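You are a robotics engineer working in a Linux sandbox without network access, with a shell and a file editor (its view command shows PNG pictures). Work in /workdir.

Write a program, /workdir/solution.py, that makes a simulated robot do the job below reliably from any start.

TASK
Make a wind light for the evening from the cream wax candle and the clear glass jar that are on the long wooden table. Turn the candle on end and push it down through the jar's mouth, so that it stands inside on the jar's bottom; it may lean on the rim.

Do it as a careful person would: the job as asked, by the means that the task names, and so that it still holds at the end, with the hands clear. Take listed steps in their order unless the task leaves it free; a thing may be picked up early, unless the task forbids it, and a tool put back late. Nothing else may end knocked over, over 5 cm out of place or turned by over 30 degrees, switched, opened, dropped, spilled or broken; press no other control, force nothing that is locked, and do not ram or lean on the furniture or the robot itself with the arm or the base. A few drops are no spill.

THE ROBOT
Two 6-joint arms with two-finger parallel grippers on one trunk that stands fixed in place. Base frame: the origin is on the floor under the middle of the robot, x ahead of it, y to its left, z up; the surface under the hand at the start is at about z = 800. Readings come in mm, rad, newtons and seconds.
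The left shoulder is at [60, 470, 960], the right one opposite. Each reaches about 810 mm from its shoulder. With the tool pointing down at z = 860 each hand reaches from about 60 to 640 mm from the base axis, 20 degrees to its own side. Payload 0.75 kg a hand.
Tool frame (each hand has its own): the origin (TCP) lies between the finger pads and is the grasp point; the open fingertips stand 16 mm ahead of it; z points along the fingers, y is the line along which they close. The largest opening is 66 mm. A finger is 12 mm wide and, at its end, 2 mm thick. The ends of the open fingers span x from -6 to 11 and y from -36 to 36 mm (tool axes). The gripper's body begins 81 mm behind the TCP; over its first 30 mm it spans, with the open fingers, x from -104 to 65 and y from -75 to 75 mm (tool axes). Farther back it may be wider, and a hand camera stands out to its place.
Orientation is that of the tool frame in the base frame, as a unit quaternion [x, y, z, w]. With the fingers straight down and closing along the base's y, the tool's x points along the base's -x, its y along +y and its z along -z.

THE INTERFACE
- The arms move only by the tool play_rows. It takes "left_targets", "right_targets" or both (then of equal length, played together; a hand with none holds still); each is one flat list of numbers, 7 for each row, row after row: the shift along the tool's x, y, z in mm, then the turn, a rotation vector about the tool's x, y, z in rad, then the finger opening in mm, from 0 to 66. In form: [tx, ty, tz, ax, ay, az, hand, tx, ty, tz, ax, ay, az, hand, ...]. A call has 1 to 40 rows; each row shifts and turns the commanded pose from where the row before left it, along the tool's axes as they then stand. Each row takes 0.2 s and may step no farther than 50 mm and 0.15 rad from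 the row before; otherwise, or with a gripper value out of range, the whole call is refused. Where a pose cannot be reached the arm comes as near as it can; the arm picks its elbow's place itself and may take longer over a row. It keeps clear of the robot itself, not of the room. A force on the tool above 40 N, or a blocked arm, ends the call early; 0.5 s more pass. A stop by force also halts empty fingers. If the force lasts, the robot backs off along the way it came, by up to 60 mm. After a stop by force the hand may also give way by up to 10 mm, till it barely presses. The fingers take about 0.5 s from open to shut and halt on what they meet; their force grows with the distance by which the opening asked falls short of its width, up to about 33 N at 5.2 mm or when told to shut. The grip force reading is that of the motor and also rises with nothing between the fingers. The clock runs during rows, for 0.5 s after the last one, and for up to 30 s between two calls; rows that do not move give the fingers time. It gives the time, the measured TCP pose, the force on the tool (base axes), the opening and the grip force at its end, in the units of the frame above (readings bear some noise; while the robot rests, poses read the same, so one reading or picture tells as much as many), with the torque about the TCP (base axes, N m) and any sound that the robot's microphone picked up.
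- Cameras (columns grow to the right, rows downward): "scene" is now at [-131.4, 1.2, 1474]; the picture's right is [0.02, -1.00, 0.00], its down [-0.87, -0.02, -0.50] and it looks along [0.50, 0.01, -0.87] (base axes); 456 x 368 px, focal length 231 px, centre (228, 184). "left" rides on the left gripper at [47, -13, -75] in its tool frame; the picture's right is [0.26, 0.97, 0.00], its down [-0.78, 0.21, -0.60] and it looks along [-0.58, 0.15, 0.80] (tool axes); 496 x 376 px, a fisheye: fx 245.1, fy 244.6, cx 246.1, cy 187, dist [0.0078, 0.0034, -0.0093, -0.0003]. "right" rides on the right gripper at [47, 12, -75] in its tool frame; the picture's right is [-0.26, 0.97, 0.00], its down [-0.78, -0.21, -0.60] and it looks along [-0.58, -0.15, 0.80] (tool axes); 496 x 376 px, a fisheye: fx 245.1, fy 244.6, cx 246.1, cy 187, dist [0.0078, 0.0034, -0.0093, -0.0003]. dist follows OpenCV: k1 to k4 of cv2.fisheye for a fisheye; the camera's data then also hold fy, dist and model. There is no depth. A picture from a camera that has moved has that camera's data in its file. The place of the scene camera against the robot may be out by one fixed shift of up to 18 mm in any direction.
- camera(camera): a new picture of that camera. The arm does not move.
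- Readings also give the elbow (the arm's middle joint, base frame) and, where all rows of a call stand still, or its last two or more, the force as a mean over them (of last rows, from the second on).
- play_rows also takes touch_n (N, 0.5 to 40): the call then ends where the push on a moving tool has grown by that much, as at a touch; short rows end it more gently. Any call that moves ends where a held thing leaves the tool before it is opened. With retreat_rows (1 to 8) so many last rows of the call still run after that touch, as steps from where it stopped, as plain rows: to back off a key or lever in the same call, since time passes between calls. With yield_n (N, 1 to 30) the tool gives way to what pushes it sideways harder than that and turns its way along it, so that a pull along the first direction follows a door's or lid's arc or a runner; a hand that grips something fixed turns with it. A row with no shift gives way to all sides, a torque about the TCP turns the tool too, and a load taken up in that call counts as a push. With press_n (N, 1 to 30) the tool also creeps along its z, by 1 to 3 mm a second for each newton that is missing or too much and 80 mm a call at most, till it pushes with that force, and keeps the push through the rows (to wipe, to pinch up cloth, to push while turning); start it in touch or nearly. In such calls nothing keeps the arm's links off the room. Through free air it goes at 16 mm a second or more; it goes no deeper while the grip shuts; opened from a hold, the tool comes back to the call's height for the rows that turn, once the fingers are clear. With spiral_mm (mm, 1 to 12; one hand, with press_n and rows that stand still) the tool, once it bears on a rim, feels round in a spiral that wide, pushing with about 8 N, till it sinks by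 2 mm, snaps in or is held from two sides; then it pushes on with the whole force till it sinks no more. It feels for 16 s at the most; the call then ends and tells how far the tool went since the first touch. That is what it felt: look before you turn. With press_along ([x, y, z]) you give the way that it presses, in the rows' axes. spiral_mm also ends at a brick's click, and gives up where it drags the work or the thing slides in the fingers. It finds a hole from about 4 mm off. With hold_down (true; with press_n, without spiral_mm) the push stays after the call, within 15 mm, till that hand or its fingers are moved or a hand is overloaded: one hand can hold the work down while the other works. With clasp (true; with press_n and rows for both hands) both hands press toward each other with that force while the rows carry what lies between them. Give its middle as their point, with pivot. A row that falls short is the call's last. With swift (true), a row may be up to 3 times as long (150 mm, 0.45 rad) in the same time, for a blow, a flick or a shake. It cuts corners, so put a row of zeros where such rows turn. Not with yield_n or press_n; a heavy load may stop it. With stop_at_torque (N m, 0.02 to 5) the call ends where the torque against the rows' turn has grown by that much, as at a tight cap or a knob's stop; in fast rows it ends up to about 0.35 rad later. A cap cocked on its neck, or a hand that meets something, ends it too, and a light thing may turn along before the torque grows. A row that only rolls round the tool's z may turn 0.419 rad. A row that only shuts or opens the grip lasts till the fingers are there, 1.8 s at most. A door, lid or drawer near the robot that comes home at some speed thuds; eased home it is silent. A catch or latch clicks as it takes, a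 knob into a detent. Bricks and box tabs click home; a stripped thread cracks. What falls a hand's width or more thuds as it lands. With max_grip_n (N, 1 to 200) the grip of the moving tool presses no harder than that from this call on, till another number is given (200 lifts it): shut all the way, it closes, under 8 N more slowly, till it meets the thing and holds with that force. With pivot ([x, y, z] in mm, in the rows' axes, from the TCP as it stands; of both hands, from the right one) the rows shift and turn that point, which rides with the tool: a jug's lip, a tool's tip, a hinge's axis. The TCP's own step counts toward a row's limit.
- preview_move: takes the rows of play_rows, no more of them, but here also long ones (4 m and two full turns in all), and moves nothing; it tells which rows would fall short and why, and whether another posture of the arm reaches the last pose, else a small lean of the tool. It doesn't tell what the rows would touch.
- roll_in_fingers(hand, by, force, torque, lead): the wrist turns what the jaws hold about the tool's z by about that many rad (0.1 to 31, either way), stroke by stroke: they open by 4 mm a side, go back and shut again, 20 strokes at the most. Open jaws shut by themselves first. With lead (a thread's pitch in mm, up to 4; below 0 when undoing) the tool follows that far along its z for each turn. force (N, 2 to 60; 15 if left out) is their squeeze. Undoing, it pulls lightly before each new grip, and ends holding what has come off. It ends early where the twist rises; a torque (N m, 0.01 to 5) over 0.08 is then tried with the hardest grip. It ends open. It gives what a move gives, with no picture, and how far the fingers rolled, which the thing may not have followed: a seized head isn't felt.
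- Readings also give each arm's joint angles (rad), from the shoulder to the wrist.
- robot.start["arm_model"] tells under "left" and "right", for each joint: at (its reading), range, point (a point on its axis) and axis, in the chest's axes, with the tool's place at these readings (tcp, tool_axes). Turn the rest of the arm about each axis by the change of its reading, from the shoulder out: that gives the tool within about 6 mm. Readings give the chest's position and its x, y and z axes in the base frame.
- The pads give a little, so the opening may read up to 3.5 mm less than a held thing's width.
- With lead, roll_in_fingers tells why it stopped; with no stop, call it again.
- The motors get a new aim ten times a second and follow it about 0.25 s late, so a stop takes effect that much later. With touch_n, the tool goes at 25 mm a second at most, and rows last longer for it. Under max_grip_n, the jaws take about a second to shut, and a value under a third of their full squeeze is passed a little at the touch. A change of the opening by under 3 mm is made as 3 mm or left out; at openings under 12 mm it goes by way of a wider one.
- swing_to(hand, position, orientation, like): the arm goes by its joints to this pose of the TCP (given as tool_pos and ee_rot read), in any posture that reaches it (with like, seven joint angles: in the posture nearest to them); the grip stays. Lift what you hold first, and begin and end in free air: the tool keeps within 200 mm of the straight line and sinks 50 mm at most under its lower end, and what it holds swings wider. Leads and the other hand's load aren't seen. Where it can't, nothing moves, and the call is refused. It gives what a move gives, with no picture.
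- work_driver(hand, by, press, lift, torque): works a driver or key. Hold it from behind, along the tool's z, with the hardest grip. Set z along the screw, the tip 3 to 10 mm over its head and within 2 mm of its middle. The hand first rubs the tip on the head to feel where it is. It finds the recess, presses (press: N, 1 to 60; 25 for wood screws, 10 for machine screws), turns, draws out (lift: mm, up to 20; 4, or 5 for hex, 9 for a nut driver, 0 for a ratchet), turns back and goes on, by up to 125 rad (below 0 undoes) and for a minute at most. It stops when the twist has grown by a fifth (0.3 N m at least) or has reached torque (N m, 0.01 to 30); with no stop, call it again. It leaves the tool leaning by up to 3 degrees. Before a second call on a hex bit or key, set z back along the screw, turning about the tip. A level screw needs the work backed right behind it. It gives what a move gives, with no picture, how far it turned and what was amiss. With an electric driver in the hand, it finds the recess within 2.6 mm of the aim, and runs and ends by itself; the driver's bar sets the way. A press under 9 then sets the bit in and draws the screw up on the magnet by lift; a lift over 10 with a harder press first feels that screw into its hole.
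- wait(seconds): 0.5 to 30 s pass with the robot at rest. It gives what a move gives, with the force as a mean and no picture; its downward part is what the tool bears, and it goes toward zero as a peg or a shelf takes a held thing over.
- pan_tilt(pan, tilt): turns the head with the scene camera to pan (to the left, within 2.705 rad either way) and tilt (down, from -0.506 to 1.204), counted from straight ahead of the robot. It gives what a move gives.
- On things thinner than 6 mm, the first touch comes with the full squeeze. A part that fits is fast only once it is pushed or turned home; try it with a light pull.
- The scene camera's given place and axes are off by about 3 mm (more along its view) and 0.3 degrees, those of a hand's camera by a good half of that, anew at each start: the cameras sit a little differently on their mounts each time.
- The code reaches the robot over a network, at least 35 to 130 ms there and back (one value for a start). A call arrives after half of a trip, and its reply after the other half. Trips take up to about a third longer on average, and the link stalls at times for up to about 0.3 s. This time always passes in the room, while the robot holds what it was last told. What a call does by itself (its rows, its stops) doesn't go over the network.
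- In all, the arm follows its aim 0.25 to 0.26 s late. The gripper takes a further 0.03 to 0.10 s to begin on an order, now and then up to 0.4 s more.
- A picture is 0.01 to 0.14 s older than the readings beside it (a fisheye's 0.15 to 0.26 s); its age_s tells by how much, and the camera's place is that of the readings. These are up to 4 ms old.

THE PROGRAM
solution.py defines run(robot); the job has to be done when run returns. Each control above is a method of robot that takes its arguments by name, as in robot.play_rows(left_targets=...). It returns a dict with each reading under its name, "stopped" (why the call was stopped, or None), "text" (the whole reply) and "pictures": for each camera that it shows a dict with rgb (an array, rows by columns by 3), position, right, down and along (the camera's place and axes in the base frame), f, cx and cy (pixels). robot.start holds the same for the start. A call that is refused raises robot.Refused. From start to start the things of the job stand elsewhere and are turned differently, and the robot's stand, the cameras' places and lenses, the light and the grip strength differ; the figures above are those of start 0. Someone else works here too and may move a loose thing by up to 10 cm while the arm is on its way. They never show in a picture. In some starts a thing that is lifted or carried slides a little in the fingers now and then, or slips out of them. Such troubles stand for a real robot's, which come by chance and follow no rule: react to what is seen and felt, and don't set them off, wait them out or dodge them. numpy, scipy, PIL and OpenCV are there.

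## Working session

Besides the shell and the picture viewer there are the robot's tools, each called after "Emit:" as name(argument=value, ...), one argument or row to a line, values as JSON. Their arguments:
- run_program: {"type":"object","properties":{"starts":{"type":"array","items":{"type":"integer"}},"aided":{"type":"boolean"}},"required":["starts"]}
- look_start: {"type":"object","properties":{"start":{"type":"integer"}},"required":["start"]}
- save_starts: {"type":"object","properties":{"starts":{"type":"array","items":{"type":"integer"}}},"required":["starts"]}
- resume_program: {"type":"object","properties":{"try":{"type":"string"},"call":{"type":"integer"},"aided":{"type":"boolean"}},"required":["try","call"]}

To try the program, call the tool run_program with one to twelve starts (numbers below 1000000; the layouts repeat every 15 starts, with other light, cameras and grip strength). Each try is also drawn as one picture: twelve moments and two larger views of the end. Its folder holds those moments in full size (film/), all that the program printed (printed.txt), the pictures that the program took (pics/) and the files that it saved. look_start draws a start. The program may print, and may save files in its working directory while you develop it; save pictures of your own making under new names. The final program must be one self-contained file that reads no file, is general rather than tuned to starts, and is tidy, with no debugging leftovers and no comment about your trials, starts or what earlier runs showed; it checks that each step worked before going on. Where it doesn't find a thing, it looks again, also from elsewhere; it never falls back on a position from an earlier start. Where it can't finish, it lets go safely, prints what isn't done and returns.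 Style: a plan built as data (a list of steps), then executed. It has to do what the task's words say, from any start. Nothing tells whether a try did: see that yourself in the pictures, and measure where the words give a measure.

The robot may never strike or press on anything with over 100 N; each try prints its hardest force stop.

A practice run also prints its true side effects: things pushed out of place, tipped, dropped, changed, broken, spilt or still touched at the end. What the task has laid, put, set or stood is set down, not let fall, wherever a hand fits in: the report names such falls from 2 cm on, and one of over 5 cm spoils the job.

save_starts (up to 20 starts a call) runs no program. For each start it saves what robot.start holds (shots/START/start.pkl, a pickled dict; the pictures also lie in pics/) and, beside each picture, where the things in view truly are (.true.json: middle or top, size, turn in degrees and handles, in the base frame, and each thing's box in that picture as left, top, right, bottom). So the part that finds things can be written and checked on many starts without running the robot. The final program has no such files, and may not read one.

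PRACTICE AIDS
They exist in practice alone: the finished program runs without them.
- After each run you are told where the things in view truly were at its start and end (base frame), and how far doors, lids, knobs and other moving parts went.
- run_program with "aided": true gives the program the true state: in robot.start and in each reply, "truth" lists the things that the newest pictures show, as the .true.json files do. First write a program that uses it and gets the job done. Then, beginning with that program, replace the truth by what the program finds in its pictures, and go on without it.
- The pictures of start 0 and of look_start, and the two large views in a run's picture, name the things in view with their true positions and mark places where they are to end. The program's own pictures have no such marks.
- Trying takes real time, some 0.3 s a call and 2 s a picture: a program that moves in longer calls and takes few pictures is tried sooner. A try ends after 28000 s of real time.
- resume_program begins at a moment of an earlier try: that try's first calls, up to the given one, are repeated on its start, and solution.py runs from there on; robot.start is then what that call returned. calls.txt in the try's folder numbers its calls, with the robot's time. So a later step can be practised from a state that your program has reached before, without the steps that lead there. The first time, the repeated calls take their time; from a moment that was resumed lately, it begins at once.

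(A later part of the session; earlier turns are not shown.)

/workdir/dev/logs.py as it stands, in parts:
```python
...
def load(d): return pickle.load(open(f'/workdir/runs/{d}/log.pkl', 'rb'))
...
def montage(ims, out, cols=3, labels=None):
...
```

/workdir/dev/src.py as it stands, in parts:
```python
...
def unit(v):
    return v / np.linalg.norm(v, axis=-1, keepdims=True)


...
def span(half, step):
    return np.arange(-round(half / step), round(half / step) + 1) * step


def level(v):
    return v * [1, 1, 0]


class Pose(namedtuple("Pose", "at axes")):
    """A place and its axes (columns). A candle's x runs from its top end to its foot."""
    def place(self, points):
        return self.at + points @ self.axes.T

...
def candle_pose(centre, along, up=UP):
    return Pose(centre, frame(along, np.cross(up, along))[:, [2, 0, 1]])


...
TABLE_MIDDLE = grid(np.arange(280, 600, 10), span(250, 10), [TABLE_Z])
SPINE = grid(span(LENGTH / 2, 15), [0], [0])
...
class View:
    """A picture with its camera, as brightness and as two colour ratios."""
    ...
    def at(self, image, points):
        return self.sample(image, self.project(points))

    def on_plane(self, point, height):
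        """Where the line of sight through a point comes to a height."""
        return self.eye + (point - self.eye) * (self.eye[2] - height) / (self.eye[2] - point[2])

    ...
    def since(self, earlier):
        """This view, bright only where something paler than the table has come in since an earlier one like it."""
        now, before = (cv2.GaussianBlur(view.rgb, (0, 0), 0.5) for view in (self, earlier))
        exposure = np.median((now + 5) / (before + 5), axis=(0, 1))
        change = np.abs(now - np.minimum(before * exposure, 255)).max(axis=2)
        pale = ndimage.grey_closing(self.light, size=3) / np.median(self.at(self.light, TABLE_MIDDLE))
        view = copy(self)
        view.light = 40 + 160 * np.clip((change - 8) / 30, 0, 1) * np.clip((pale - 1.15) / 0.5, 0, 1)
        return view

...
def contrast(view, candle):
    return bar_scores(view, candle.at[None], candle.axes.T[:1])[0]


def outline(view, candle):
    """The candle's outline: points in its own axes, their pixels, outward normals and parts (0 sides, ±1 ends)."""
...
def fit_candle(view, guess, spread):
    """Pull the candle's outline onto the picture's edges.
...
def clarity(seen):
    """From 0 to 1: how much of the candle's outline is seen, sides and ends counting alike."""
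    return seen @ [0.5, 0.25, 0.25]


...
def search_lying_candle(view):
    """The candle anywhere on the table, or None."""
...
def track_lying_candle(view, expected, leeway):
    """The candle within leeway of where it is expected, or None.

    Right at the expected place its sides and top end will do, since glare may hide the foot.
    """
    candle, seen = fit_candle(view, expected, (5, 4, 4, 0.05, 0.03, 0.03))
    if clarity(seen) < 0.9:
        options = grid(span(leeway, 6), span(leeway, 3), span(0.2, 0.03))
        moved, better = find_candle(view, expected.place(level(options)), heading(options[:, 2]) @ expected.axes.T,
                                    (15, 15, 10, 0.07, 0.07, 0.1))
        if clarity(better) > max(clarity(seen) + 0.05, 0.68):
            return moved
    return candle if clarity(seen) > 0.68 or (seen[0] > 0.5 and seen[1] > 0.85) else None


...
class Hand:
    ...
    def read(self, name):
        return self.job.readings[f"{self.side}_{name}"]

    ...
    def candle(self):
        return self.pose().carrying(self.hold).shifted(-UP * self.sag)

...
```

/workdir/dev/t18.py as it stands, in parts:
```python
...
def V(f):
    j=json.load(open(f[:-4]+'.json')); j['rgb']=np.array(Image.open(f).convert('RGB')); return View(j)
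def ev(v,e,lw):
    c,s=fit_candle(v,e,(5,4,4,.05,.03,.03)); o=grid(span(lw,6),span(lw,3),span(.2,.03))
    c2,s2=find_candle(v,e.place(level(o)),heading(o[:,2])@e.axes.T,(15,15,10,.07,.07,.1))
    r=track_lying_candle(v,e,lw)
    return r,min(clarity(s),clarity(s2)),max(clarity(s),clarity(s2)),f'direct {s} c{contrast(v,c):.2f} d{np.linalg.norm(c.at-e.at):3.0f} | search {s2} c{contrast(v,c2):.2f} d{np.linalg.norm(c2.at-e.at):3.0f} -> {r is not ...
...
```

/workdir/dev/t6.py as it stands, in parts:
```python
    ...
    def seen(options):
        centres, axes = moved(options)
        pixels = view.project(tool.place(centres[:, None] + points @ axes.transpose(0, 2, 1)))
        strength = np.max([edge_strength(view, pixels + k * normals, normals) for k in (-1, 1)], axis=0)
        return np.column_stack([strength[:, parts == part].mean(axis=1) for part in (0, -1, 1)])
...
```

Emit:
run_program(
  starts=[3012,3013,3014,60001,60003,60005,60007,60008,60010,60012,60013,60014],
)

```text
start 3012: the program ran to its end; ended at 86 s after 73 calls; force stops 0; side effects: none; picture: runs/016_start3012/film.png
truly, at the start (base frame, mm): wax candle middle [326.0, -200.0, 809.0], turned 133.0 degrees; jar top [303.0, 28.0, 806.0], turned -49.0 degrees; preserving jar middle [303.0, 28.0, 858.0], turned -49.0 degrees; quilted pot pad middle [690.0, -165.0, 807.0]
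truly, at the end (base frame, mm): wax candle middle [307.0, 33.0, 896.0], turned -59.0 degrees; jar top [303.0, 28.0, 806.0], turned -49.0 degrees
The candle stands in the jar.

start 3013: the program ran to its end; ended at 141 s after 122 calls; force stops 0; side effects: none; picture: runs/016_start3013/film.png
truly, at the start (base frame, mm): wax candle middle [418.0, -183.0, 809.0], turned -89.0 degrees; jar top [434.0, 200.0, 806.0], turned -155.0 degrees; preserving jar middle [434.0, 200.0, 858.0], turned -155.0 degrees
truly, at the end (base frame, mm): wax candle middle [439.0, 198.0, 896.0], turned 119.0 degrees; jar top [434.0, 200.0, 806.0], turned -155.0 degrees; preserving jar middle [434.0, 200.0, 858.0], turned -155.0 degrees
The candle stands in the jar.

start 3014: the program ran to its end; ended at 191 s after 158 calls; force stops 0; side effects: none; picture: runs/016_start3014/film.png
truly, at the start (base frame, mm): wax candle middle [356.0, -213.0, 809.0], turned -106.0 degrees; jar top [472.0, 144.0, 806.0], turned -155.0 degrees; preserving jar middle [472.0, 144.0, 858.0], turned -155.0 degrees; quilted pot pad middle [690.0, -165.0, 807.0]
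truly, at the end (base frame, mm): wax candle middle [470.0, 146.0, 896.0], turned -179.0 degrees; jar top [472.0, 144.0, 806.0], turned -155.0 degrees; preserving jar middle [472.0, 144.0, 858.0], turned -155.0 degrees
Setback: the candle slipped out of the fingers.
The candle stands in the jar.

start 60001: the program ran to its end; ended at 91 s after 73 calls; force stops 0; side effects: none; picture: runs/016_start60001/film.png
truly, at the start (base frame, mm): wax candle middle [440.0, 45.0, 809.0], turned 79.0 degrees; jar top [561.0, 269.0, 806.0], turned -159.0 degrees; preserving jar middle [561.0, 269.0, 858.0], turned -159.0 degrees; quilted pot pad middle [690.0, -165.0, 807.0]
truly, at the end (base frame, mm): wax candle middle [562.0, 268.0, 896.0], turned 126.0 degrees; jar top [561.0, 269.0, 806.0], turned -159.0 degrees; preserving jar middle [561.0, 269.0, 858.0], turned -159.0 degrees
The candle stands in the jar.

start 60003: the program ran to its end; ended at 79 s after 67 calls; force stops 0; side effects: none; picture: runs/016_start60003/film.png
truly, at the start (base frame, mm): wax candle middle [404.0, -271.0, 809.0], turned 26.0 degrees; jar top [424.0, -132.0, 806.0], turned 97.0 degrees; preserving jar middle [424.0, -132.0, 858.0], turned 97.0 degrees
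truly, at the end (base frame, mm): wax candle middle [426.0, -132.0, 896.0], turned -45.0 degrees; jar top [424.0, -132.0, 806.0], turned 96.0 degrees; preserving jar middle [424.0, -132.0, 858.0], turned 96.0 degrees
The candle stands in the jar.

start 60005: the program ran to its end; ended at 83 s after 71 calls; force stops 0; side effects: none; picture: runs/016_start60005/film.png
truly, at the start (base frame, mm): wax candle middle [415.0, -250.0, 809.0], turned -164.0 degrees; jar top [346.0, -25.0, 806.0], turned -97.0 degrees; preserving jar middle [346.0, -25.0, 858.0], turned -97.0 degrees
truly, at the end (base frame, mm): wax candle middle [355.0, -21.0, 896.0], turned 130.0 degrees; jar top [346.0, -25.0, 806.0], turned -97.0 degrees
The candle stands in the jar.

start 60007: the program ran to its end; ended at 147 s after 124 calls; force stops 0; side effects: none; picture: runs/016_start60007/film.png
truly, at the start (base frame, mm): wax candle middle [402.0, -138.0, 809.0], turned -113.0 degrees; jar top [483.0, 297.0, 806.0], turned -92.0 degrees; preserving jar middle [483.0, 297.0, 858.0], turned -92.0 degrees; quilted pot pad middle [690.0, -165.0, 807.0]
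truly, at the end (base frame, mm): wax candle middle [484.0, 293.0, 896.0], turned 160.0 degrees; jar top [483.0, 297.0, 806.0], turned -92.0 degrees; preserving jar middle [483.0, 297.0, 858.0], turned -92.0 degrees
The candle stands in the jar.

start 60008: the program ran to its end; ended at 86 s after 78 calls; force stops 0; side effects: none; picture: runs/016_start60008/film.png
truly, at the start (base frame, mm): wax candle middle [294.0, -21.0, 809.0], turned 58.0 degrees; jar top [264.0, 203.0, 806.0], turned -100.0 degrees; preserving jar middle [264.0, 203.0, 858.0], turned -100.0 degrees
truly, at the end (base frame, mm): wax candle middle [265.0, 203.0, 896.0], turned -62.0 degrees; jar top [264.0, 203.0, 806.0], turned -100.0 degrees; preserving jar middle [264.0, 203.0, 858.0], turned -100.0 degrees
The candle stands in the jar.

start 60010: the program ran to its end; ended at 165 s after 137 calls; force stops 0; side effects: none; picture: runs/016_start60010/film.png
truly, at the start (base frame, mm): wax candle middle [428.0, -222.0, 809.0], turned 156.0 degrees; jar top [447.0, 115.0, 806.0], turned -164.0 degrees; preserving jar middle [447.0, 115.0, 858.0], turned -164.0 degrees; quilted pot pad middle [690.0, -165.0, 807.0]
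truly, at the end (base frame, mm): wax candle middle [462.0, 123.0, 896.0], turned -88.0 degrees; jar top [447.0, 115.0, 806.0], turned -164.0 degrees; preserving jar middle [447.0, 115.0, 858.0], turned -164.0 degrees
Setback: the candle slipped out of the fingers.
Setback: the candle slipped out of the fingers.
The candle stands in the jar.

start 60012: the program ran to its end; ended at 87 s after 73 calls; force stops 0; side effects: none; picture: runs/016_start60012/film.png
truly, at the start (base frame, mm): wax candle middle [326.0, -200.0, 809.0], turned 133.0 degrees; jar top [303.0, 28.0, 806.0], turned -49.0 degrees; preserving jar middle [303.0, 28.0, 858.0], turned -49.0 degrees; quilted pot pad middle [690.0, -165.0, 807.0]
truly, at the end (base frame, mm): wax candle middle [306.0, 31.0, 896.0], turned 145.0 degrees; jar top [303.0, 28.0, 806.0], turned -49.0 degrees
The candle stands in the jar.

start 60013: the program ran to its end; ended at 105 s after 85 calls; force stops 0; side effects: none; picture: runs/016_start60013/film.png
truly, at the start (base frame, mm): wax candle middle [418.0, -183.0, 809.0], turned -89.0 degrees; jar top [434.0, 200.0, 806.0], turned -155.0 degrees; preserving jar middle [434.0, 200.0, 858.0], turned -155.0 degrees
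truly, at the end (base frame, mm): wax candle middle [436.0, 195.0, 896.0], turned 116.0 degrees; jar top [434.0, 200.0, 806.0], turned -155.0 degrees; preserving jar middle [434.0, 200.0, 858.0], turned -155.0 degrees
Setback: the candle has gone from under the hand.
The candle stands in the jar.

start 60014: the program ran to its end; ended at 184 s after 150 calls; force stops 0; side effects: none; picture: runs/016_start60014/film.png
truly, at the start (base frame, mm): wax candle middle [356.0, -213.0, 809.0], turned -106.0 degrees; jar top [472.0, 144.0, 806.0], turned -155.0 degrees; preserving jar middle [472.0, 144.0, 858.0], turned -155.0 degrees
truly, at the end (base frame, mm): wax candle middle [476.0, 165.0, 896.0], turned 72.0 degrees; jar top [472.0, 144.0, 806.0], turned -155.0 degrees; preserving jar middle [472.0, 144.0, 858.0], turned -155.0 degrees
Setback: the candle slipped out of the fingers.
The candle stands in the jar.
```

View /workdir/runs/015_start3003/film.png

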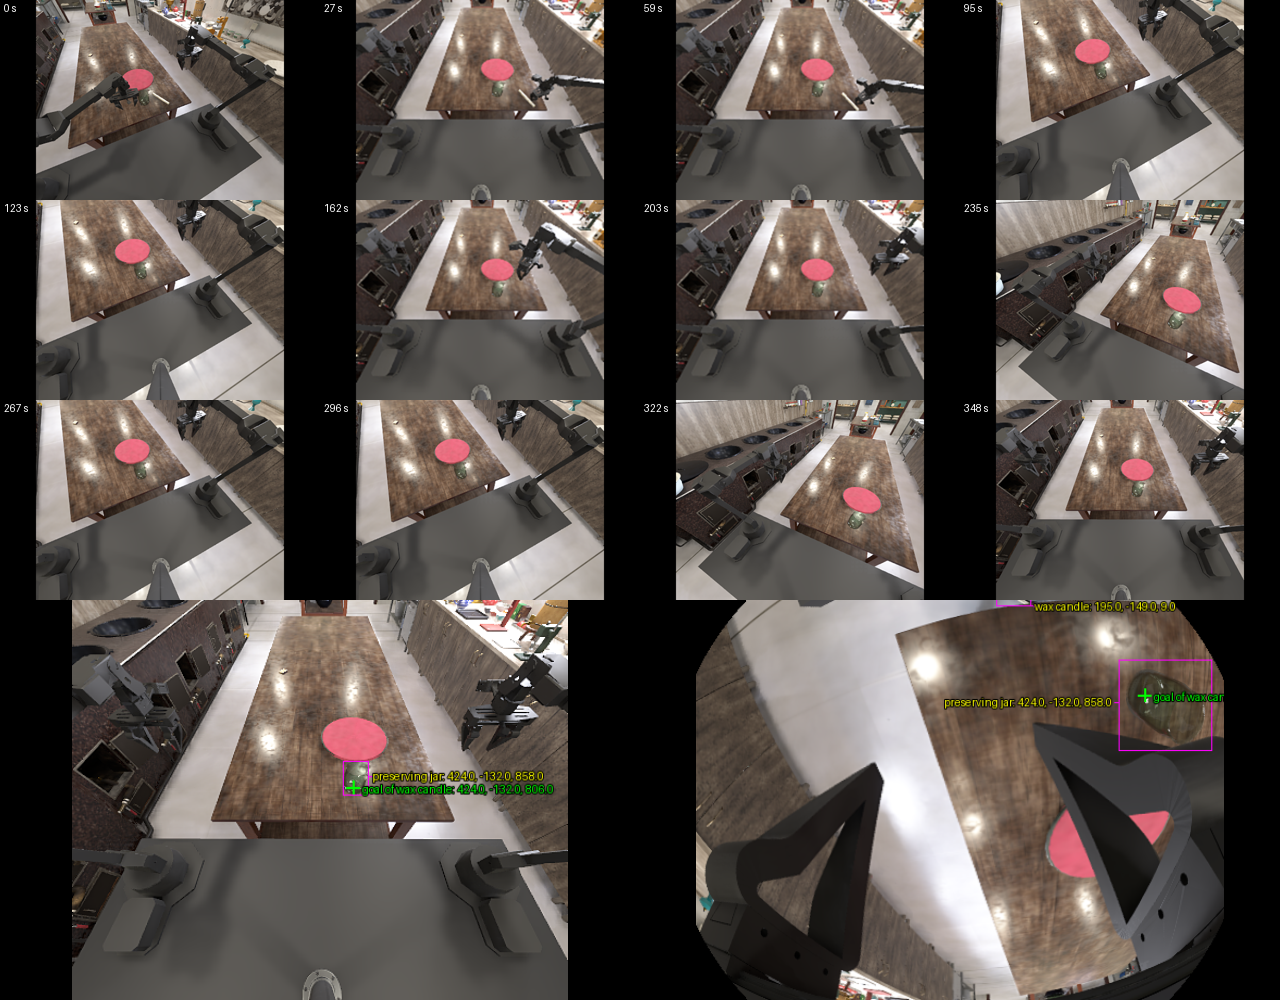

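```bash
cd /workdir; python - <<'E'
import sys, glob, os, json; sys.path.insert(0,'/workdir/dev')
from show import *
from PIL import Image
fs=[f for f in sorted(glob.glob('runs/015_start3003/pics/*.png'))][3:27]
print([os.path.basename(f) for f in fs])
logs.montage([Image.open(f).resize((310,240)) for f in fs],'m.png',6,[os.path.basename(f) for f in fs])
E
sed -n 30,90p runs/015_start3003/calls.txt | awk '{printf "%s:%s:%s ", $1,$2,$4}'; ls runs/015_start3003
```

```text
['005_scene.png', '007_right.png', '011_right.png', '014_right.png', '019_scene.png', '021_right.png', '024_right.png', '028_right.png', '044_right.png', '046_right.png', '049_right.png', '056_scene.png', '058_right.png', '062_right.png', '065_right.png', '081_right.png', '084_right.png', '086_right.png', '094_scene.png', '096_scene.png', '099_scene.png', '102_left.png', '106_right.png', '110_right.png']
30:35.0:play_rows 31:35.8:play_rows 32:37.0:play_rows 33:38.4:play_rows 34:39.2:play_rows 35:40.0:play_rows 36:40.9:play_rows 37:41.7:play_rows 38:41.8:camera 39:43.2:play_rows 40:43.4:camera 41:45.2:play_rows 42:45.3:camera 43:47.9:play_rows 44:49.8:play_rows 45:50.8:play_rows 46:52.8:play_rows 47:53.9:pan_tilt 48:54.0:camera 49:56.4:play_rows 50:56.5:camera 51:57.7:play_rows 52:59.2:play_rows 53:59.3:camera 54:60.7:play_rows 55:62.1:play_rows 56:62.2:camera 57:63.5:play_rows 58:64.3:play_rows 59:65.2:play_rows 60:66.0:play_rows 61:66.8:play_rows 62:67.6:play_rows 63:68.4:play_rows 64:69.6:play_rows 65:71.0:play_rows 66:71.9:play_rows 67:72.7:play_rows 68:73.5:play_rows 69:74.3:play_rows 70:74.4:camera 71:75.9:play_rows 72:76.0:camera 73:77.9:play_rows 74:78.0:camera 75:80.2:play_rows 76:84.2:play_rows 77:85.8:play_rows 78:88.2:play_rows 79:89.3:pan_tilt 80:89.4:camera 81:91.2:pan_tilt 82:91.3:camera 83:92.7:pan_tilt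 84:94.5:pan_tilt 85:94.6:camera 86:96.0:pan_tilt 87:99.1:play_rows 88:99.2:camera 89:102.1:play_rows 90:105.2:play_rows calls.txt
film
film.png
pics
printed.txt
solution.py
```

View /workdir/pics/m.png

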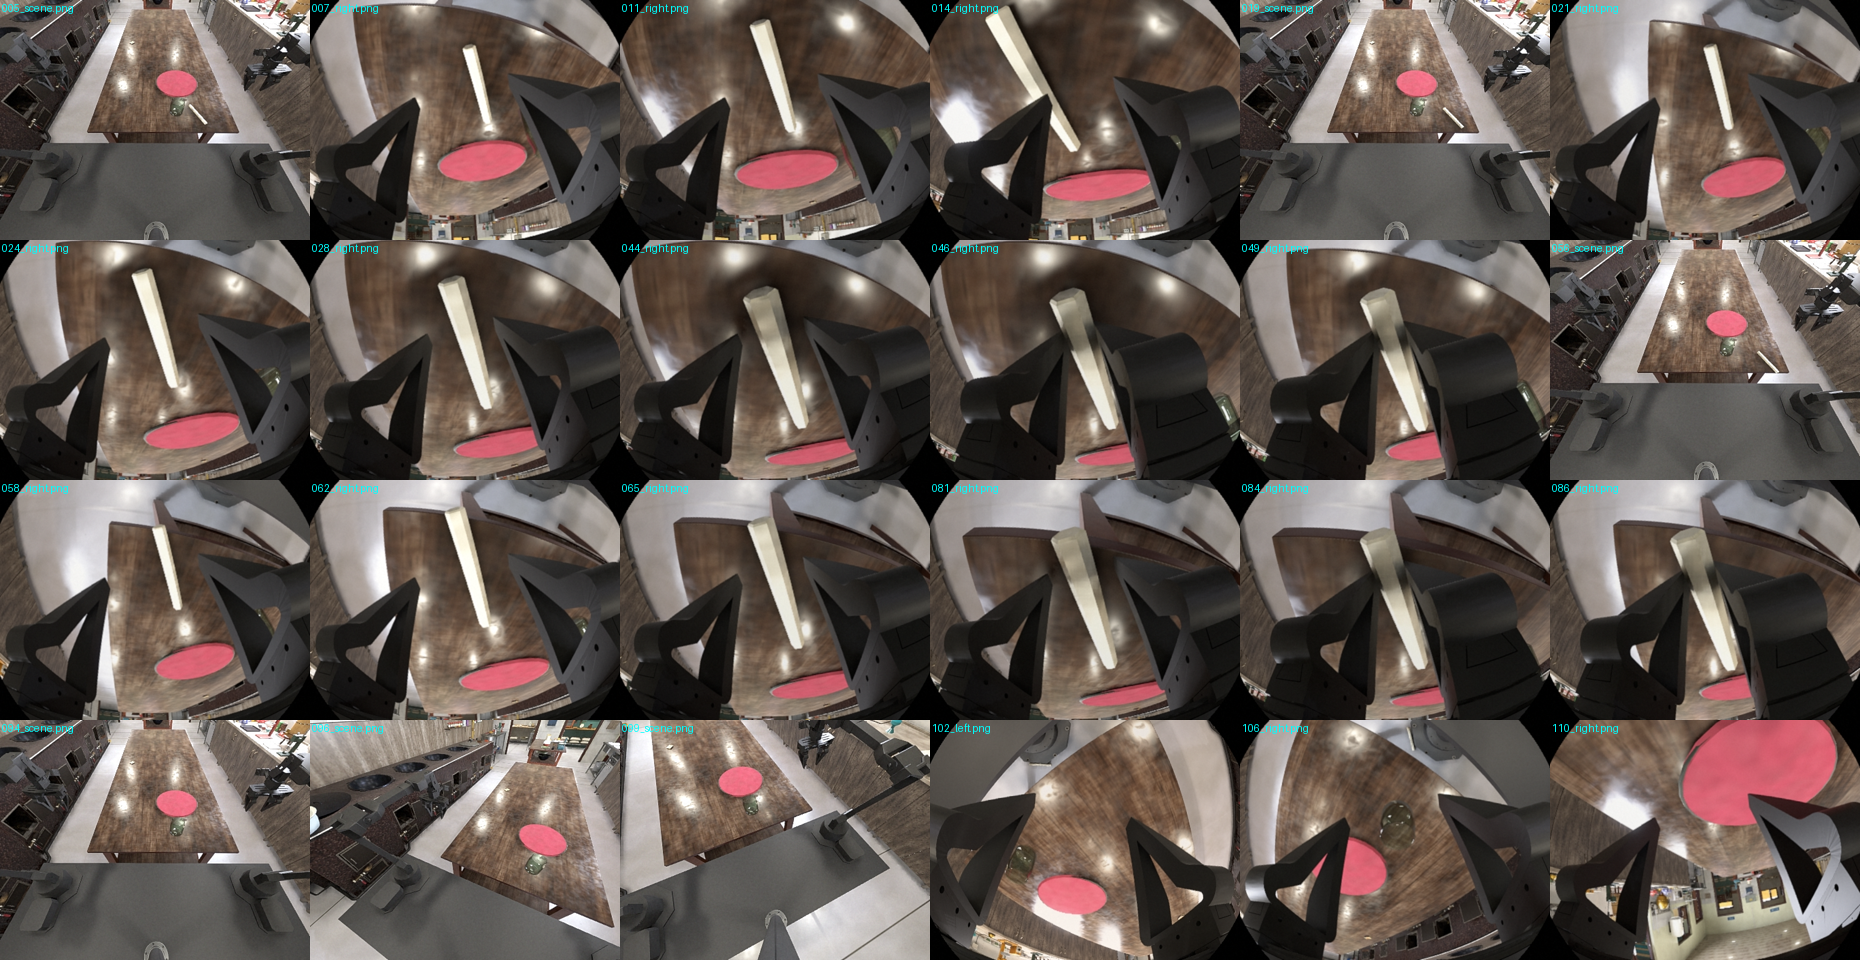

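```bash
cd /workdir; python - <<'E'
import glob,re
for d in sorted(glob.glob('runs/01[2356]_*')):
    if 'slipped' not in open(d+'/printed.txt').read(): continue
    L=[l.split() for l in open(d+'/calls.txt') if l[0].isdigit()]
    s=''.join({'play_rows':'p','camera':'c','pan_tilt':'T'}.get(l[3],'?') for l in L); t=[float(l[1]) for l in L]
    out=[]
    for m in re.finditer(r'p{4,}cpc(p[pc]*?)T',s):
        a,b=m.span(1)
        if b-a<12: out.append(' '.join(f'{s[i]}{t[i]-t[i-1]:.1f}' if s[i]=='p' else 'c' for i in range(a,b)))
    print(d[9:],open(d+'/printed.txt').read().count('slipped'),out)
E
python - <<'E'
import sys, glob, os; sys.path.insert(0,'/workdir/dev')
from show import *
np.set_printoptions(precision=0, suppress=True)
for d in ['009_start%d'%k for k in range(12)]+['010_start%d'%k for k in (12,13,14)]:
    log=logs.load(d); o=[]
    for n,(tag,rep) in enumerate(log):
        if tag=='turn_on_end' and rep['call']=='play_rows':
            side=list(rep['kw'])[0].split('_')[0]; o=[side,np.array(log[n-1][1][side+'_tool_pos']),np.array(rep[side+'_tool_pos']),round(rep['clock']-log[n-1][1]['clock'],1)]
    print(d[4:],*o)
E
```

```text
start124 1 ['p2.3 p2.3 p2.4 p3.6']
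start126 1 ['p2.4 p1.8 p2.4 p5.6']
start134 1 ['p2.3 p1.5 p2.2 p3.9']
start3001 1 ['p2.3 p1.6 p2.3 p5.2']
start3002 1 ['p1.9 c p2.2 p1.6 p1.6 p3.4']
start3003 2 ['p1.8 c p2.6 p1.9 p1.0 p2.0', 'p1.9 c p2.2 p4.0 p1.6 p2.4']
start3004 3 ['p2.3 p1.6 p2.4 p3.6', 'p1.8 c p1.4 p1.4 p2.2 p3.6', 'p1.8 c p2.0 p1.4 p1.6 p3.5']
start3005 1 ['p2.2 p1.4 p2.4 p2.3']
start3014 1 ['p2.6 p1.6 p2.5 p4.4']
start60010 2 ['p1.9 c p2.3 p1.5 p1.2 p2.8', 'p1.9 c p2.2 p1.6 p1.7 p2.8']
start60014 1 ['p2.6 p1.6 p2.4 p5.3']
start0 right [ 394.  -61. 1107.] [ 398.  -60. 1110.] 1.1
start1 left [ 494.  334. 1095.] [ 502.  361. 1104.] 2.3
start2 right [ 334. -151.  973.] [ 402.  -55. 1111.] 8.0
start3 right [ 325. -417.  972.] [ 372. -253. 1108.] 7.8
start4 right [ 466. -286.  976.] [ 425. -107. 1100.] 7.9
start5 right [ 350. -275.  975.] [ 335. -154. 1106.] 6.6
start6 right [ 384.  -21. 1106.] [ 386.  -13. 1112.] 1.7
start7 left [ 404.  402. 1101.] [ 403.  415. 1106.] 1.2
start8 right [266. -84. 977.] [ 281.   73. 1117.] 7.6
start9 right [ 347.  -80. 1096.] [ 346.  -78. 1101.] 1.4
start10 right [ 428.  -33. 1071.] [ 436.  -13. 1093.] 3.7
start11 right [ 306. -188. 1105.] [ 305. -188. 1106.] 0.8
start12 right [ 309.  -90. 1095.] [ 306.  -84. 1104.] 2.3
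start13 left [ 407.  332. 1108.] [ 402.  339. 1109.] 1.2
start14 left [ 419.  267. 1109.] [ 419.  271. 1109.] 0.8
```

```bash
cd /workdir; cat > dev/t19.py <<'E'
import sys, glob, os, json; sys.path.insert(0,'/workdir/dev')
from t18 import *
import src
last=[None]; ff=src.find_candle
def spy(*a,**k):
    r=ff(*a,**k); last[0]=r; return r
src.find_candle=spy
fs=[f for f in sorted(glob.glob('runs/015_start3003/pics/*.png')) if int(os.path.basename(f)[:3])>=94]
ims=[];lab=[];c=None
def draw(v,f,k):
    im=np.array(Image.open(f).convert('RGB'))
    for x,y in outline(v,k)[1]: cv2.circle(im,(int(x),int(y)),1,(0,255,0),-1)
    ims.append(cv2.resize(im,(372,282))); lab.append(os.path.basename(f))
for f in fs:
    v=V(f)
    if c is not None and 'scene' not in f:
        for sense in (1,-1):
            e=candle_pose(c.at,sense*c.axes[:,0]); r,_,_,t=ev(v,e,48)
            if r is not None: print('   ',os.path.basename(f),sense,t); draw(v,f,r)
        c=None; continue
    c=src.search_lying_candle(v)
    if c is not None:
        print(os.path.basename(f),c.at.round(),last[0][1],round(contrast(v,last[0][0]),2)); draw(v,f,c)
logs.montage(ims[:12],'m.png',4,lab)
E
python dev/t19.py
```

```text
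106_right.png [ 753. -275.  809.] [0.62 1.   0.22] 0.35
127_right.png [ 757. -272.  809.] [0.67 1.   0.  ] 0.37
147_right.png [ 757. -272.  809.] [0.65 0.89 0.11] 0.37
167_right.png [ 752. -271.  809.] [0.6  1.   0.22] 0.37
186_right.png [ 757. -272.  809.] [0.62 1.   0.11] 0.36
205_right.png [ 759. -270.  809.] [0.65 1.   0.  ] 0.36
224_right.png [ 763. -269.  809.] [0.67 1.   0.  ] 0.37
243_right.png [ 761. -271.  809.] [0.62 1.   0.11] 0.35
262_right.png [ 762. -268.  809.] [0.65 1.   0.11] 0.36
    266_right.png 1 direct [0.   0.22 0.  ] c-0.01 d  1 | search [0.58 1.   0.67] c0.11 d 64 -> True
    266_right.png -1 direct [0.   0.   0.22] c-0.01 d  1 | search [0.58 0.67 1.  ] c0.11 d 64 -> True
```

View /workdir/pics/m.png

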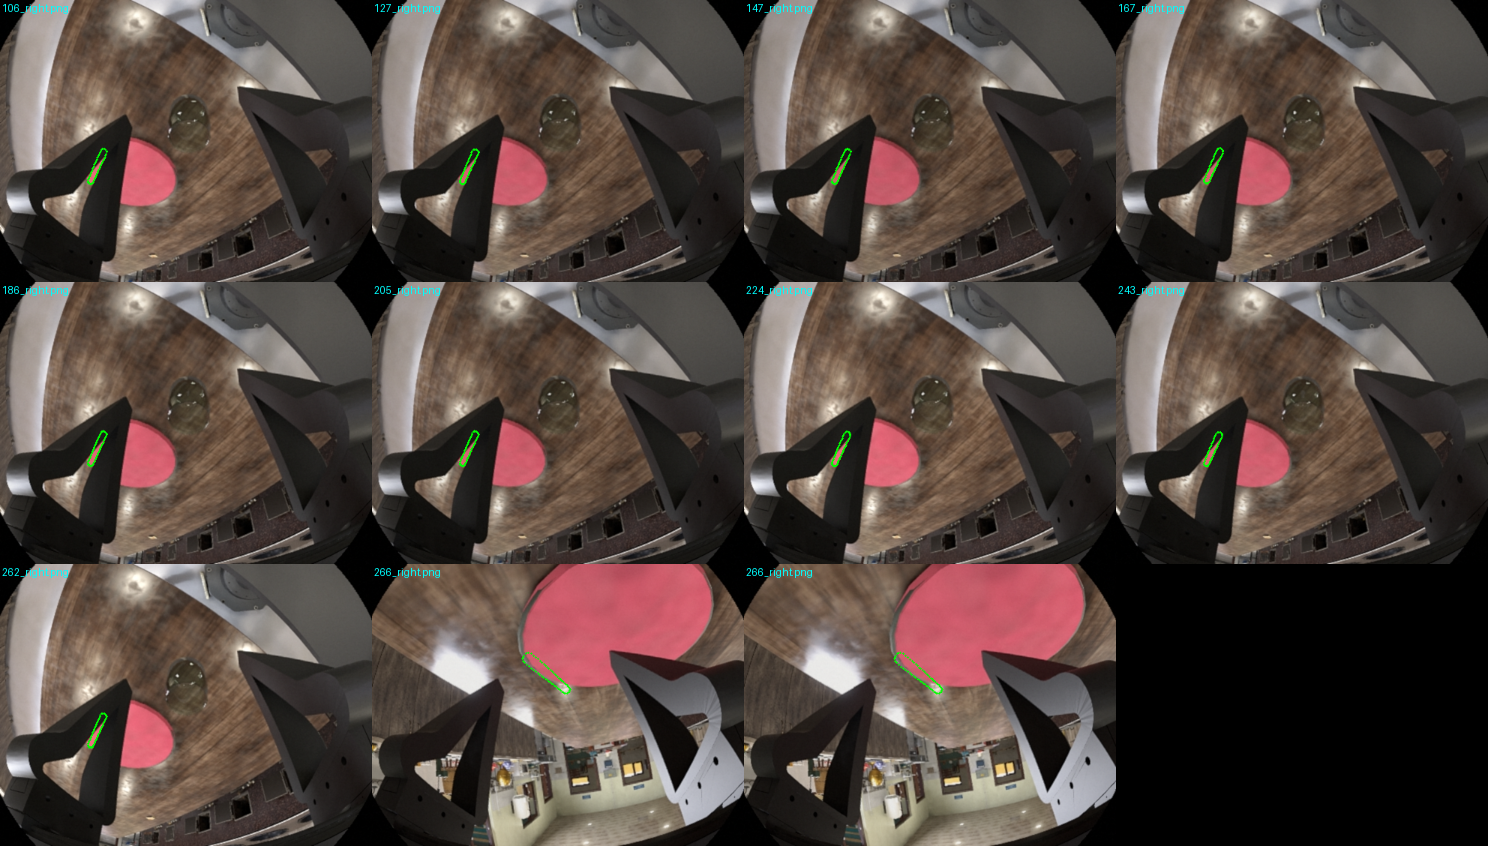

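```bash
cd /workdir; cat > dev/t20.py <<'E'
import sys, glob, os, json; sys.path.insert(0,'/workdir/dev')
from t18 import *
pale=lambda v,c: np.percentile(v.at(v.light,c.place(SPINE[1:-1])),30)/np.median(v.at(v.light,TABLE_MIDDLE))
P=[];C=[]
for d in sorted(glob.glob('runs/009_*')+glob.glob('runs/01[014]_*')):
    log=logs.load(os.path.basename(d))
    for n,(tag,rep) in enumerate(log):
        if d.endswith('010_start7') and n>127: break
        for nm,a,r in rep.get('seen',[]):
            if nm=='search_lying_candle' and r is not None:
                v=View(list(rep['pictures'].values())[0]); P.append((round(pale(v,Pose(*r)),2),d[5:],n,'dist' in v.lens))
            if nm=='track_lying_candle':
                v=View(list(rep['pictures'].values())[0]); e=Pose(*a[0]); c,s=fit_candle(v,e,(5,4,4,.05,.03,.03))
                r=track_lying_candle(v,e,a[1])
                if r is not None and np.linalg.norm(r.at-c.at)>1e-6: C.append((round(contrast(v,r),2),d[5:],n))
print(len(P),[(float(p[0]),*p[1:]) for p in sorted(P)[:4]],[(float(p[0]),*p[1:]) for p in P if p[3]])
print(len(C),[(float(c[0]),*c[1:]) for c in sorted(C)[:6]])
for n in ('106','147','262'):
    v=V(f'runs/015_start3003/pics/{n}_right.png'); print(pale(v,search_lying_candle(v)))
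Q=[]
for d in glob.glob('runs/01[2356]_*'):
    v=V(sorted(glob.glob(d+'/pics/*scene.png'))[1]); Q.append(round(float(pale(v,search_lying_candle(v))),2))
print(sorted(Q)[:6])
E
python dev/t20.py
```

```text
101 [(2.5, '009_start7', 56, False), (2.5, '014_start11', 9, False), (2.549999952316284, '009_start7', 84, False), (2.549999952316284, '010_start14', 4, False)] [(3.309999942779541, '011_start0', 29, True), (2.799999952316284, '011_start1', 12, True), (2.7300000190734863, '011_start1', 53, True), (2.75, '011_start1', 94, True), (2.549999952316284, '011_start1', 128, True), (2.7699999809265137, '011_start4', 12, True)]
58 [(0.3700000047683716, '011_start2', 12), (0.3799999952316284, '009_start7', 8), (0.41999998688697815, '010_start7', 9), (0.4300000071525574, '009_start6', 8), (0.44999998807907104, '009_start11', 8), (0.44999998807907104, '010_start3', 43)]
1.437253
1.4334698
1.3799963
[2.42, 2.44, 2.45, 2.6, 2.64, 2.65]
```

```bash
cd /workdir; cp dev/src.py dev/src_v4.py; python - <<'E'
s=open('dev/src.py').read()
def rep(a,b):
    global s
    assert s.count(a)==1,a
    s=s.replace(a,b)
rep('''    if contrast(view, candle) < 0.3 or seen[0] < 0.6 or seen[1:].mean() < 0.45 or \\
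            np.linalg.norm(table - centre, axis=1).min() > 7:
        return None
    return candle_pose(centre, unit(level(candle.axes[:, 0])))
''','''    outlined = contrast(view, candle) > 0.3 and seen[0] > 0.6 and seen[1:].mean() > 0.45
    pale = np.percentile(view.at(view.light, candle.place(SPINE[1:-1])), 30) > 1.7 * view.wood_light()
    on_table = np.linalg.norm(table - centre, axis=1).min() < 7
    return candle_pose(centre, unit(level(candle.axes[:, 0]))) if outlined and pale and on_table else None
''')
rep('''        pale = ndimage.grey_closing(self.light, size=3) / np.median(self.at(self.light, TABLE_MIDDLE))
''','''        pale = ndimage.grey_closing(self.light, size=3) / self.wood_light()
''')
rep('''    def on_plane(self, point, height):
''','''    def wood_light(self):
        return np.median(self.at(self.light, TABLE_MIDDLE))

    def on_plane(self, point, height):
''')
rep('''        if clarity(better) > max(clarity(seen) + 0.05, 0.68):
''','''        if clarity(better) > max(clarity(seen) + 0.05, 0.68) and contrast(view, moved) > 0.2:
''')
open('dev/src.py','w').write(s)
E
awk 'length>120' dev/src.py; python dev/t19.py 2>&1 | grep -c png; python dev/t16.py 009 010 014 | cut -c1-140; cp dev/src.py solution.py; python -c "import solution"
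```

```text
1
009_start3 93 centre_over_mouth track_upright_candle [ 426.5 -144.9  969.1] [ 424.1 -144.4  966.4]
009_start3 111 enter_mouth track_upright_candle [ 437.2 -133.6  894.9] [ 433.  -135.   891.3]
Counter({'search_jar': 185, 'track_upright_candle': 87, 'search_lying_candle': 70})
```

Emit:
run_program(
  starts=[9000,9001,9002,9003,9004,9005,9006,9007,9008,9009,9010,9011],
)

```text
start 9000: the program ran to its end; ended at 84 s after 72 calls; force stops 0; side effects: none; picture: runs/017_start9000/film.png
truly, at the start (base frame, mm): wax candle middle [295.0, -161.0, 809.0], turned 92.0 degrees; jar top [414.0, 71.0, 806.0], turned 177.0 degrees; preserving jar middle [414.0, 71.0, 858.0], turned 177.0 degrees
truly, at the end (base frame, mm): wax candle middle [418.0, 73.0, 896.0], turned 133.0 degrees; jar top [414.0, 71.0, 806.0], turned 177.0 degrees; preserving jar middle [414.0, 71.0, 858.0], turned 177.0 degrees
The candle stands in the jar.

start 9001: the program ran to its end; ended at 165 s after 137 calls; force stops 0; side effects: none; picture: runs/017_start9001/film.png
truly, at the start (base frame, mm): wax candle middle [440.0, 45.0, 809.0], turned 79.0 degrees; jar top [561.0, 269.0, 806.0], turned -159.0 degrees; preserving jar middle [561.0, 269.0, 858.0], turned -159.0 degrees; quilted pot pad middle [690.0, -165.0, 807.0]
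truly, at the end (base frame, mm): wax candle middle [565.0, 270.0, 896.0], turned 155.0 degrees; jar top [561.0, 269.0, 806.0], turned -159.0 degrees; preserving jar middle [561.0, 269.0, 858.0], turned -159.0 degrees
Setback: the candle has gone from under the hand.
The candle stands in the jar.

start 9002: the program ran to its end; ended at 84 s after 75 calls; force stops 0; side effects: none; picture: runs/017_start9002/film.png
truly, at the start (base frame, mm): wax candle middle [360.0, -98.0, 809.0], turned -116.0 degrees; jar top [408.0, 77.0, 806.0], turned 56.0 degrees; preserving jar middle [408.0, 77.0, 858.0], turned 56.0 degrees
truly, at the end (base frame, mm): wax candle middle [414.0, 79.0, 896.0], turned -98.0 degrees; jar top [408.0, 77.0, 806.0], turned 55.0 degrees; preserving jar middle [408.0, 77.0, 858.0], turned 55.0 degrees
The candle stands in the jar.

start 9003: the program ran to its end; ended at 94 s after 87 calls; force stops 0; side effects: none; picture: runs/017_start9003/film.png
truly, at the start (base frame, mm): wax candle middle [404.0, -271.0, 809.0], turned 26.0 degrees; jar top [424.0, -132.0, 806.0], turned 97.0 degrees; preserving jar middle [424.0, -132.0, 858.0], turned 97.0 degrees
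truly, at the end (base frame, mm): wax candle middle [423.0, -132.0, 896.0], turned -60.0 degrees; jar top [424.0, -132.0, 806.0], turned 96.0 degrees; preserving jar middle [424.0, -132.0, 858.0], turned 96.0 degrees
The candle stands in the jar.

start 9004: the program ran to its end; ended at 82 s after 72 calls; force stops 0; side effects: none; picture: runs/017_start9004/film.png
truly, at the start (base frame, mm): wax candle middle [497.0, -232.0, 809.0], turned 63.0 degrees; jar top [424.0, 26.0, 806.0], turned -58.0 degrees; preserving jar middle [424.0, 26.0, 858.0], turned -58.0 degrees
truly, at the end (base frame, mm): wax candle middle [430.0, 29.0, 896.0], turned -44.0 degrees; jar top [424.0, 26.0, 806.0], turned -58.0 degrees
The candle stands in the jar.

start 9005: the program ran to its end; ended at 78 s after 70 calls; force stops 0; side effects: none; picture: runs/017_start9005/film.png
truly, at the start (base frame, mm): wax candle middle [415.0, -250.0, 809.0], turned -164.0 degrees; jar top [346.0, -25.0, 806.0], turned -97.0 degrees; preserving jar middle [346.0, -25.0, 858.0], turned -97.0 degrees
truly, at the end (base frame, mm): wax candle middle [350.0, -22.0, 896.0], turned 136.0 degrees; jar top [346.0, -25.0, 806.0], turned -97.0 degrees
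The candle stands in the jar.

start 9006: the program ran to its end; ended at 119 s after 95 calls; force stops 0; side effects: none; picture: runs/017_start9006/film.png
truly, at the start (base frame, mm): wax candle middle [356.0, -208.0, 809.0], turned -74.0 degrees; jar top [385.0, 110.0, 806.0], turned -124.0 degrees; preserving jar middle [385.0, 110.0, 858.0], turned -124.0 degrees; quilted pot pad middle [690.0, -165.0, 807.0]
truly, at the end (base frame, mm): wax candle middle [388.0, 113.0, 896.0], turned -143.0 degrees; jar top [385.0, 110.0, 806.0], turned -124.0 degrees; preserving jar middle [385.0, 110.0, 858.0], turned -124.0 degrees
Setback: the candle has gone from under the hand.
The candle stands in the jar.

start 9007: the program ran to its end; ended at 221 s after 192 calls; force stops 0; side effects: none; picture: runs/017_start9007/film.png
truly, at the start (base frame, mm): wax candle middle [402.0, -138.0, 809.0], turned -113.0 degrees; jar top [483.0, 297.0, 806.0], turned -92.0 degrees; preserving jar middle [483.0, 297.0, 858.0], turned -92.0 degrees; quilted pot pad middle [690.0, -165.0, 807.0]
truly, at the end (base frame, mm): wax candle middle [489.0, 299.0, 896.0], turned -104.0 degrees; jar top [483.0, 297.0, 806.0], turned -92.0 degrees; preserving jar middle [483.0, 297.0, 858.0], turned -92.0 degrees
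Setback: the candle slipped out of the fingers.
Setback: the candle slipped out of the fingers.
The candle stands in the jar.

start 9008: the program ran to its end; ended at 86 s after 78 calls; force stops 0; side effects: none; picture: runs/017_start9008/film.png
truly, at the start (base frame, mm): wax candle middle [294.0, -21.0, 809.0], turned 59.0 degrees; jar top [264.0, 203.0, 806.0], turned -100.0 degrees; preserving jar middle [264.0, 203.0, 858.0], turned -100.0 degrees
truly, at the end (base frame, mm): wax candle middle [265.0, 202.0, 896.0], turned -54.0 degrees; jar top [264.0, 203.0, 806.0], turned -100.0 degrees; preserving jar middle [264.0, 203.0, 858.0], turned -100.0 degrees
The candle stands in the jar.

start 9009: the program ran to its end; ended at 88 s after 77 calls; force stops 0; side effects: none; picture: runs/017_start9009/film.png
truly, at the start (base frame, mm): wax candle middle [433.0, -160.0, 809.0], turned 103.0 degrees; jar top [320.0, 48.0, 806.0], turned 12.0 degrees; preserving jar middle [320.0, 48.0, 858.0], turned 12.0 degrees; quilted pot pad middle [690.0, -115.0, 807.0]
truly, at the end (base frame, mm): wax candle middle [329.0, 54.0, 896.0], turned -88.0 degrees; jar top [320.0, 48.0, 806.0], turned 12.0 degrees
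The candle stands in the jar.

start 9010: the program ran to its end; ended at 86 s after 77 calls; force stops 0; side effects: none; picture: runs/017_start9010/film.png
truly, at the start (base frame, mm): wax candle middle [428.0, -222.0, 809.0], turned 156.0 degrees; jar top [447.0, 115.0, 806.0], turned -164.0 degrees; preserving jar middle [447.0, 115.0, 858.0], turned -164.0 degrees
truly, at the end (base frame, mm): wax candle middle [460.0, 124.0, 896.0], turned -122.0 degrees; jar top [447.0, 115.0, 806.0], turned -164.0 degrees; preserving jar middle [447.0, 115.0, 858.0], turned -164.0 degrees
The candle stands in the jar.

start 9011: the program ran to its end; ended at 86 s after 73 calls; force stops 0; side effects: none; picture: runs/017_start9011/film.png
truly, at the start (base frame, mm): wax candle middle [429.0, -307.0, 809.0], turned -97.0 degrees; jar top [317.0, -59.0, 806.0], turned -125.0 degrees; preserving jar middle [317.0, -59.0, 858.0], turned -125.0 degrees
truly, at the end (base frame, mm): wax candle middle [318.0, -58.0, 896.0], turned -104.0 degrees; jar top [317.0, -59.0, 806.0], turned -125.0 degrees; preserving jar middle [317.0, -59.0, 858.0], turned -125.0 degrees
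The candle stands in the jar.
```

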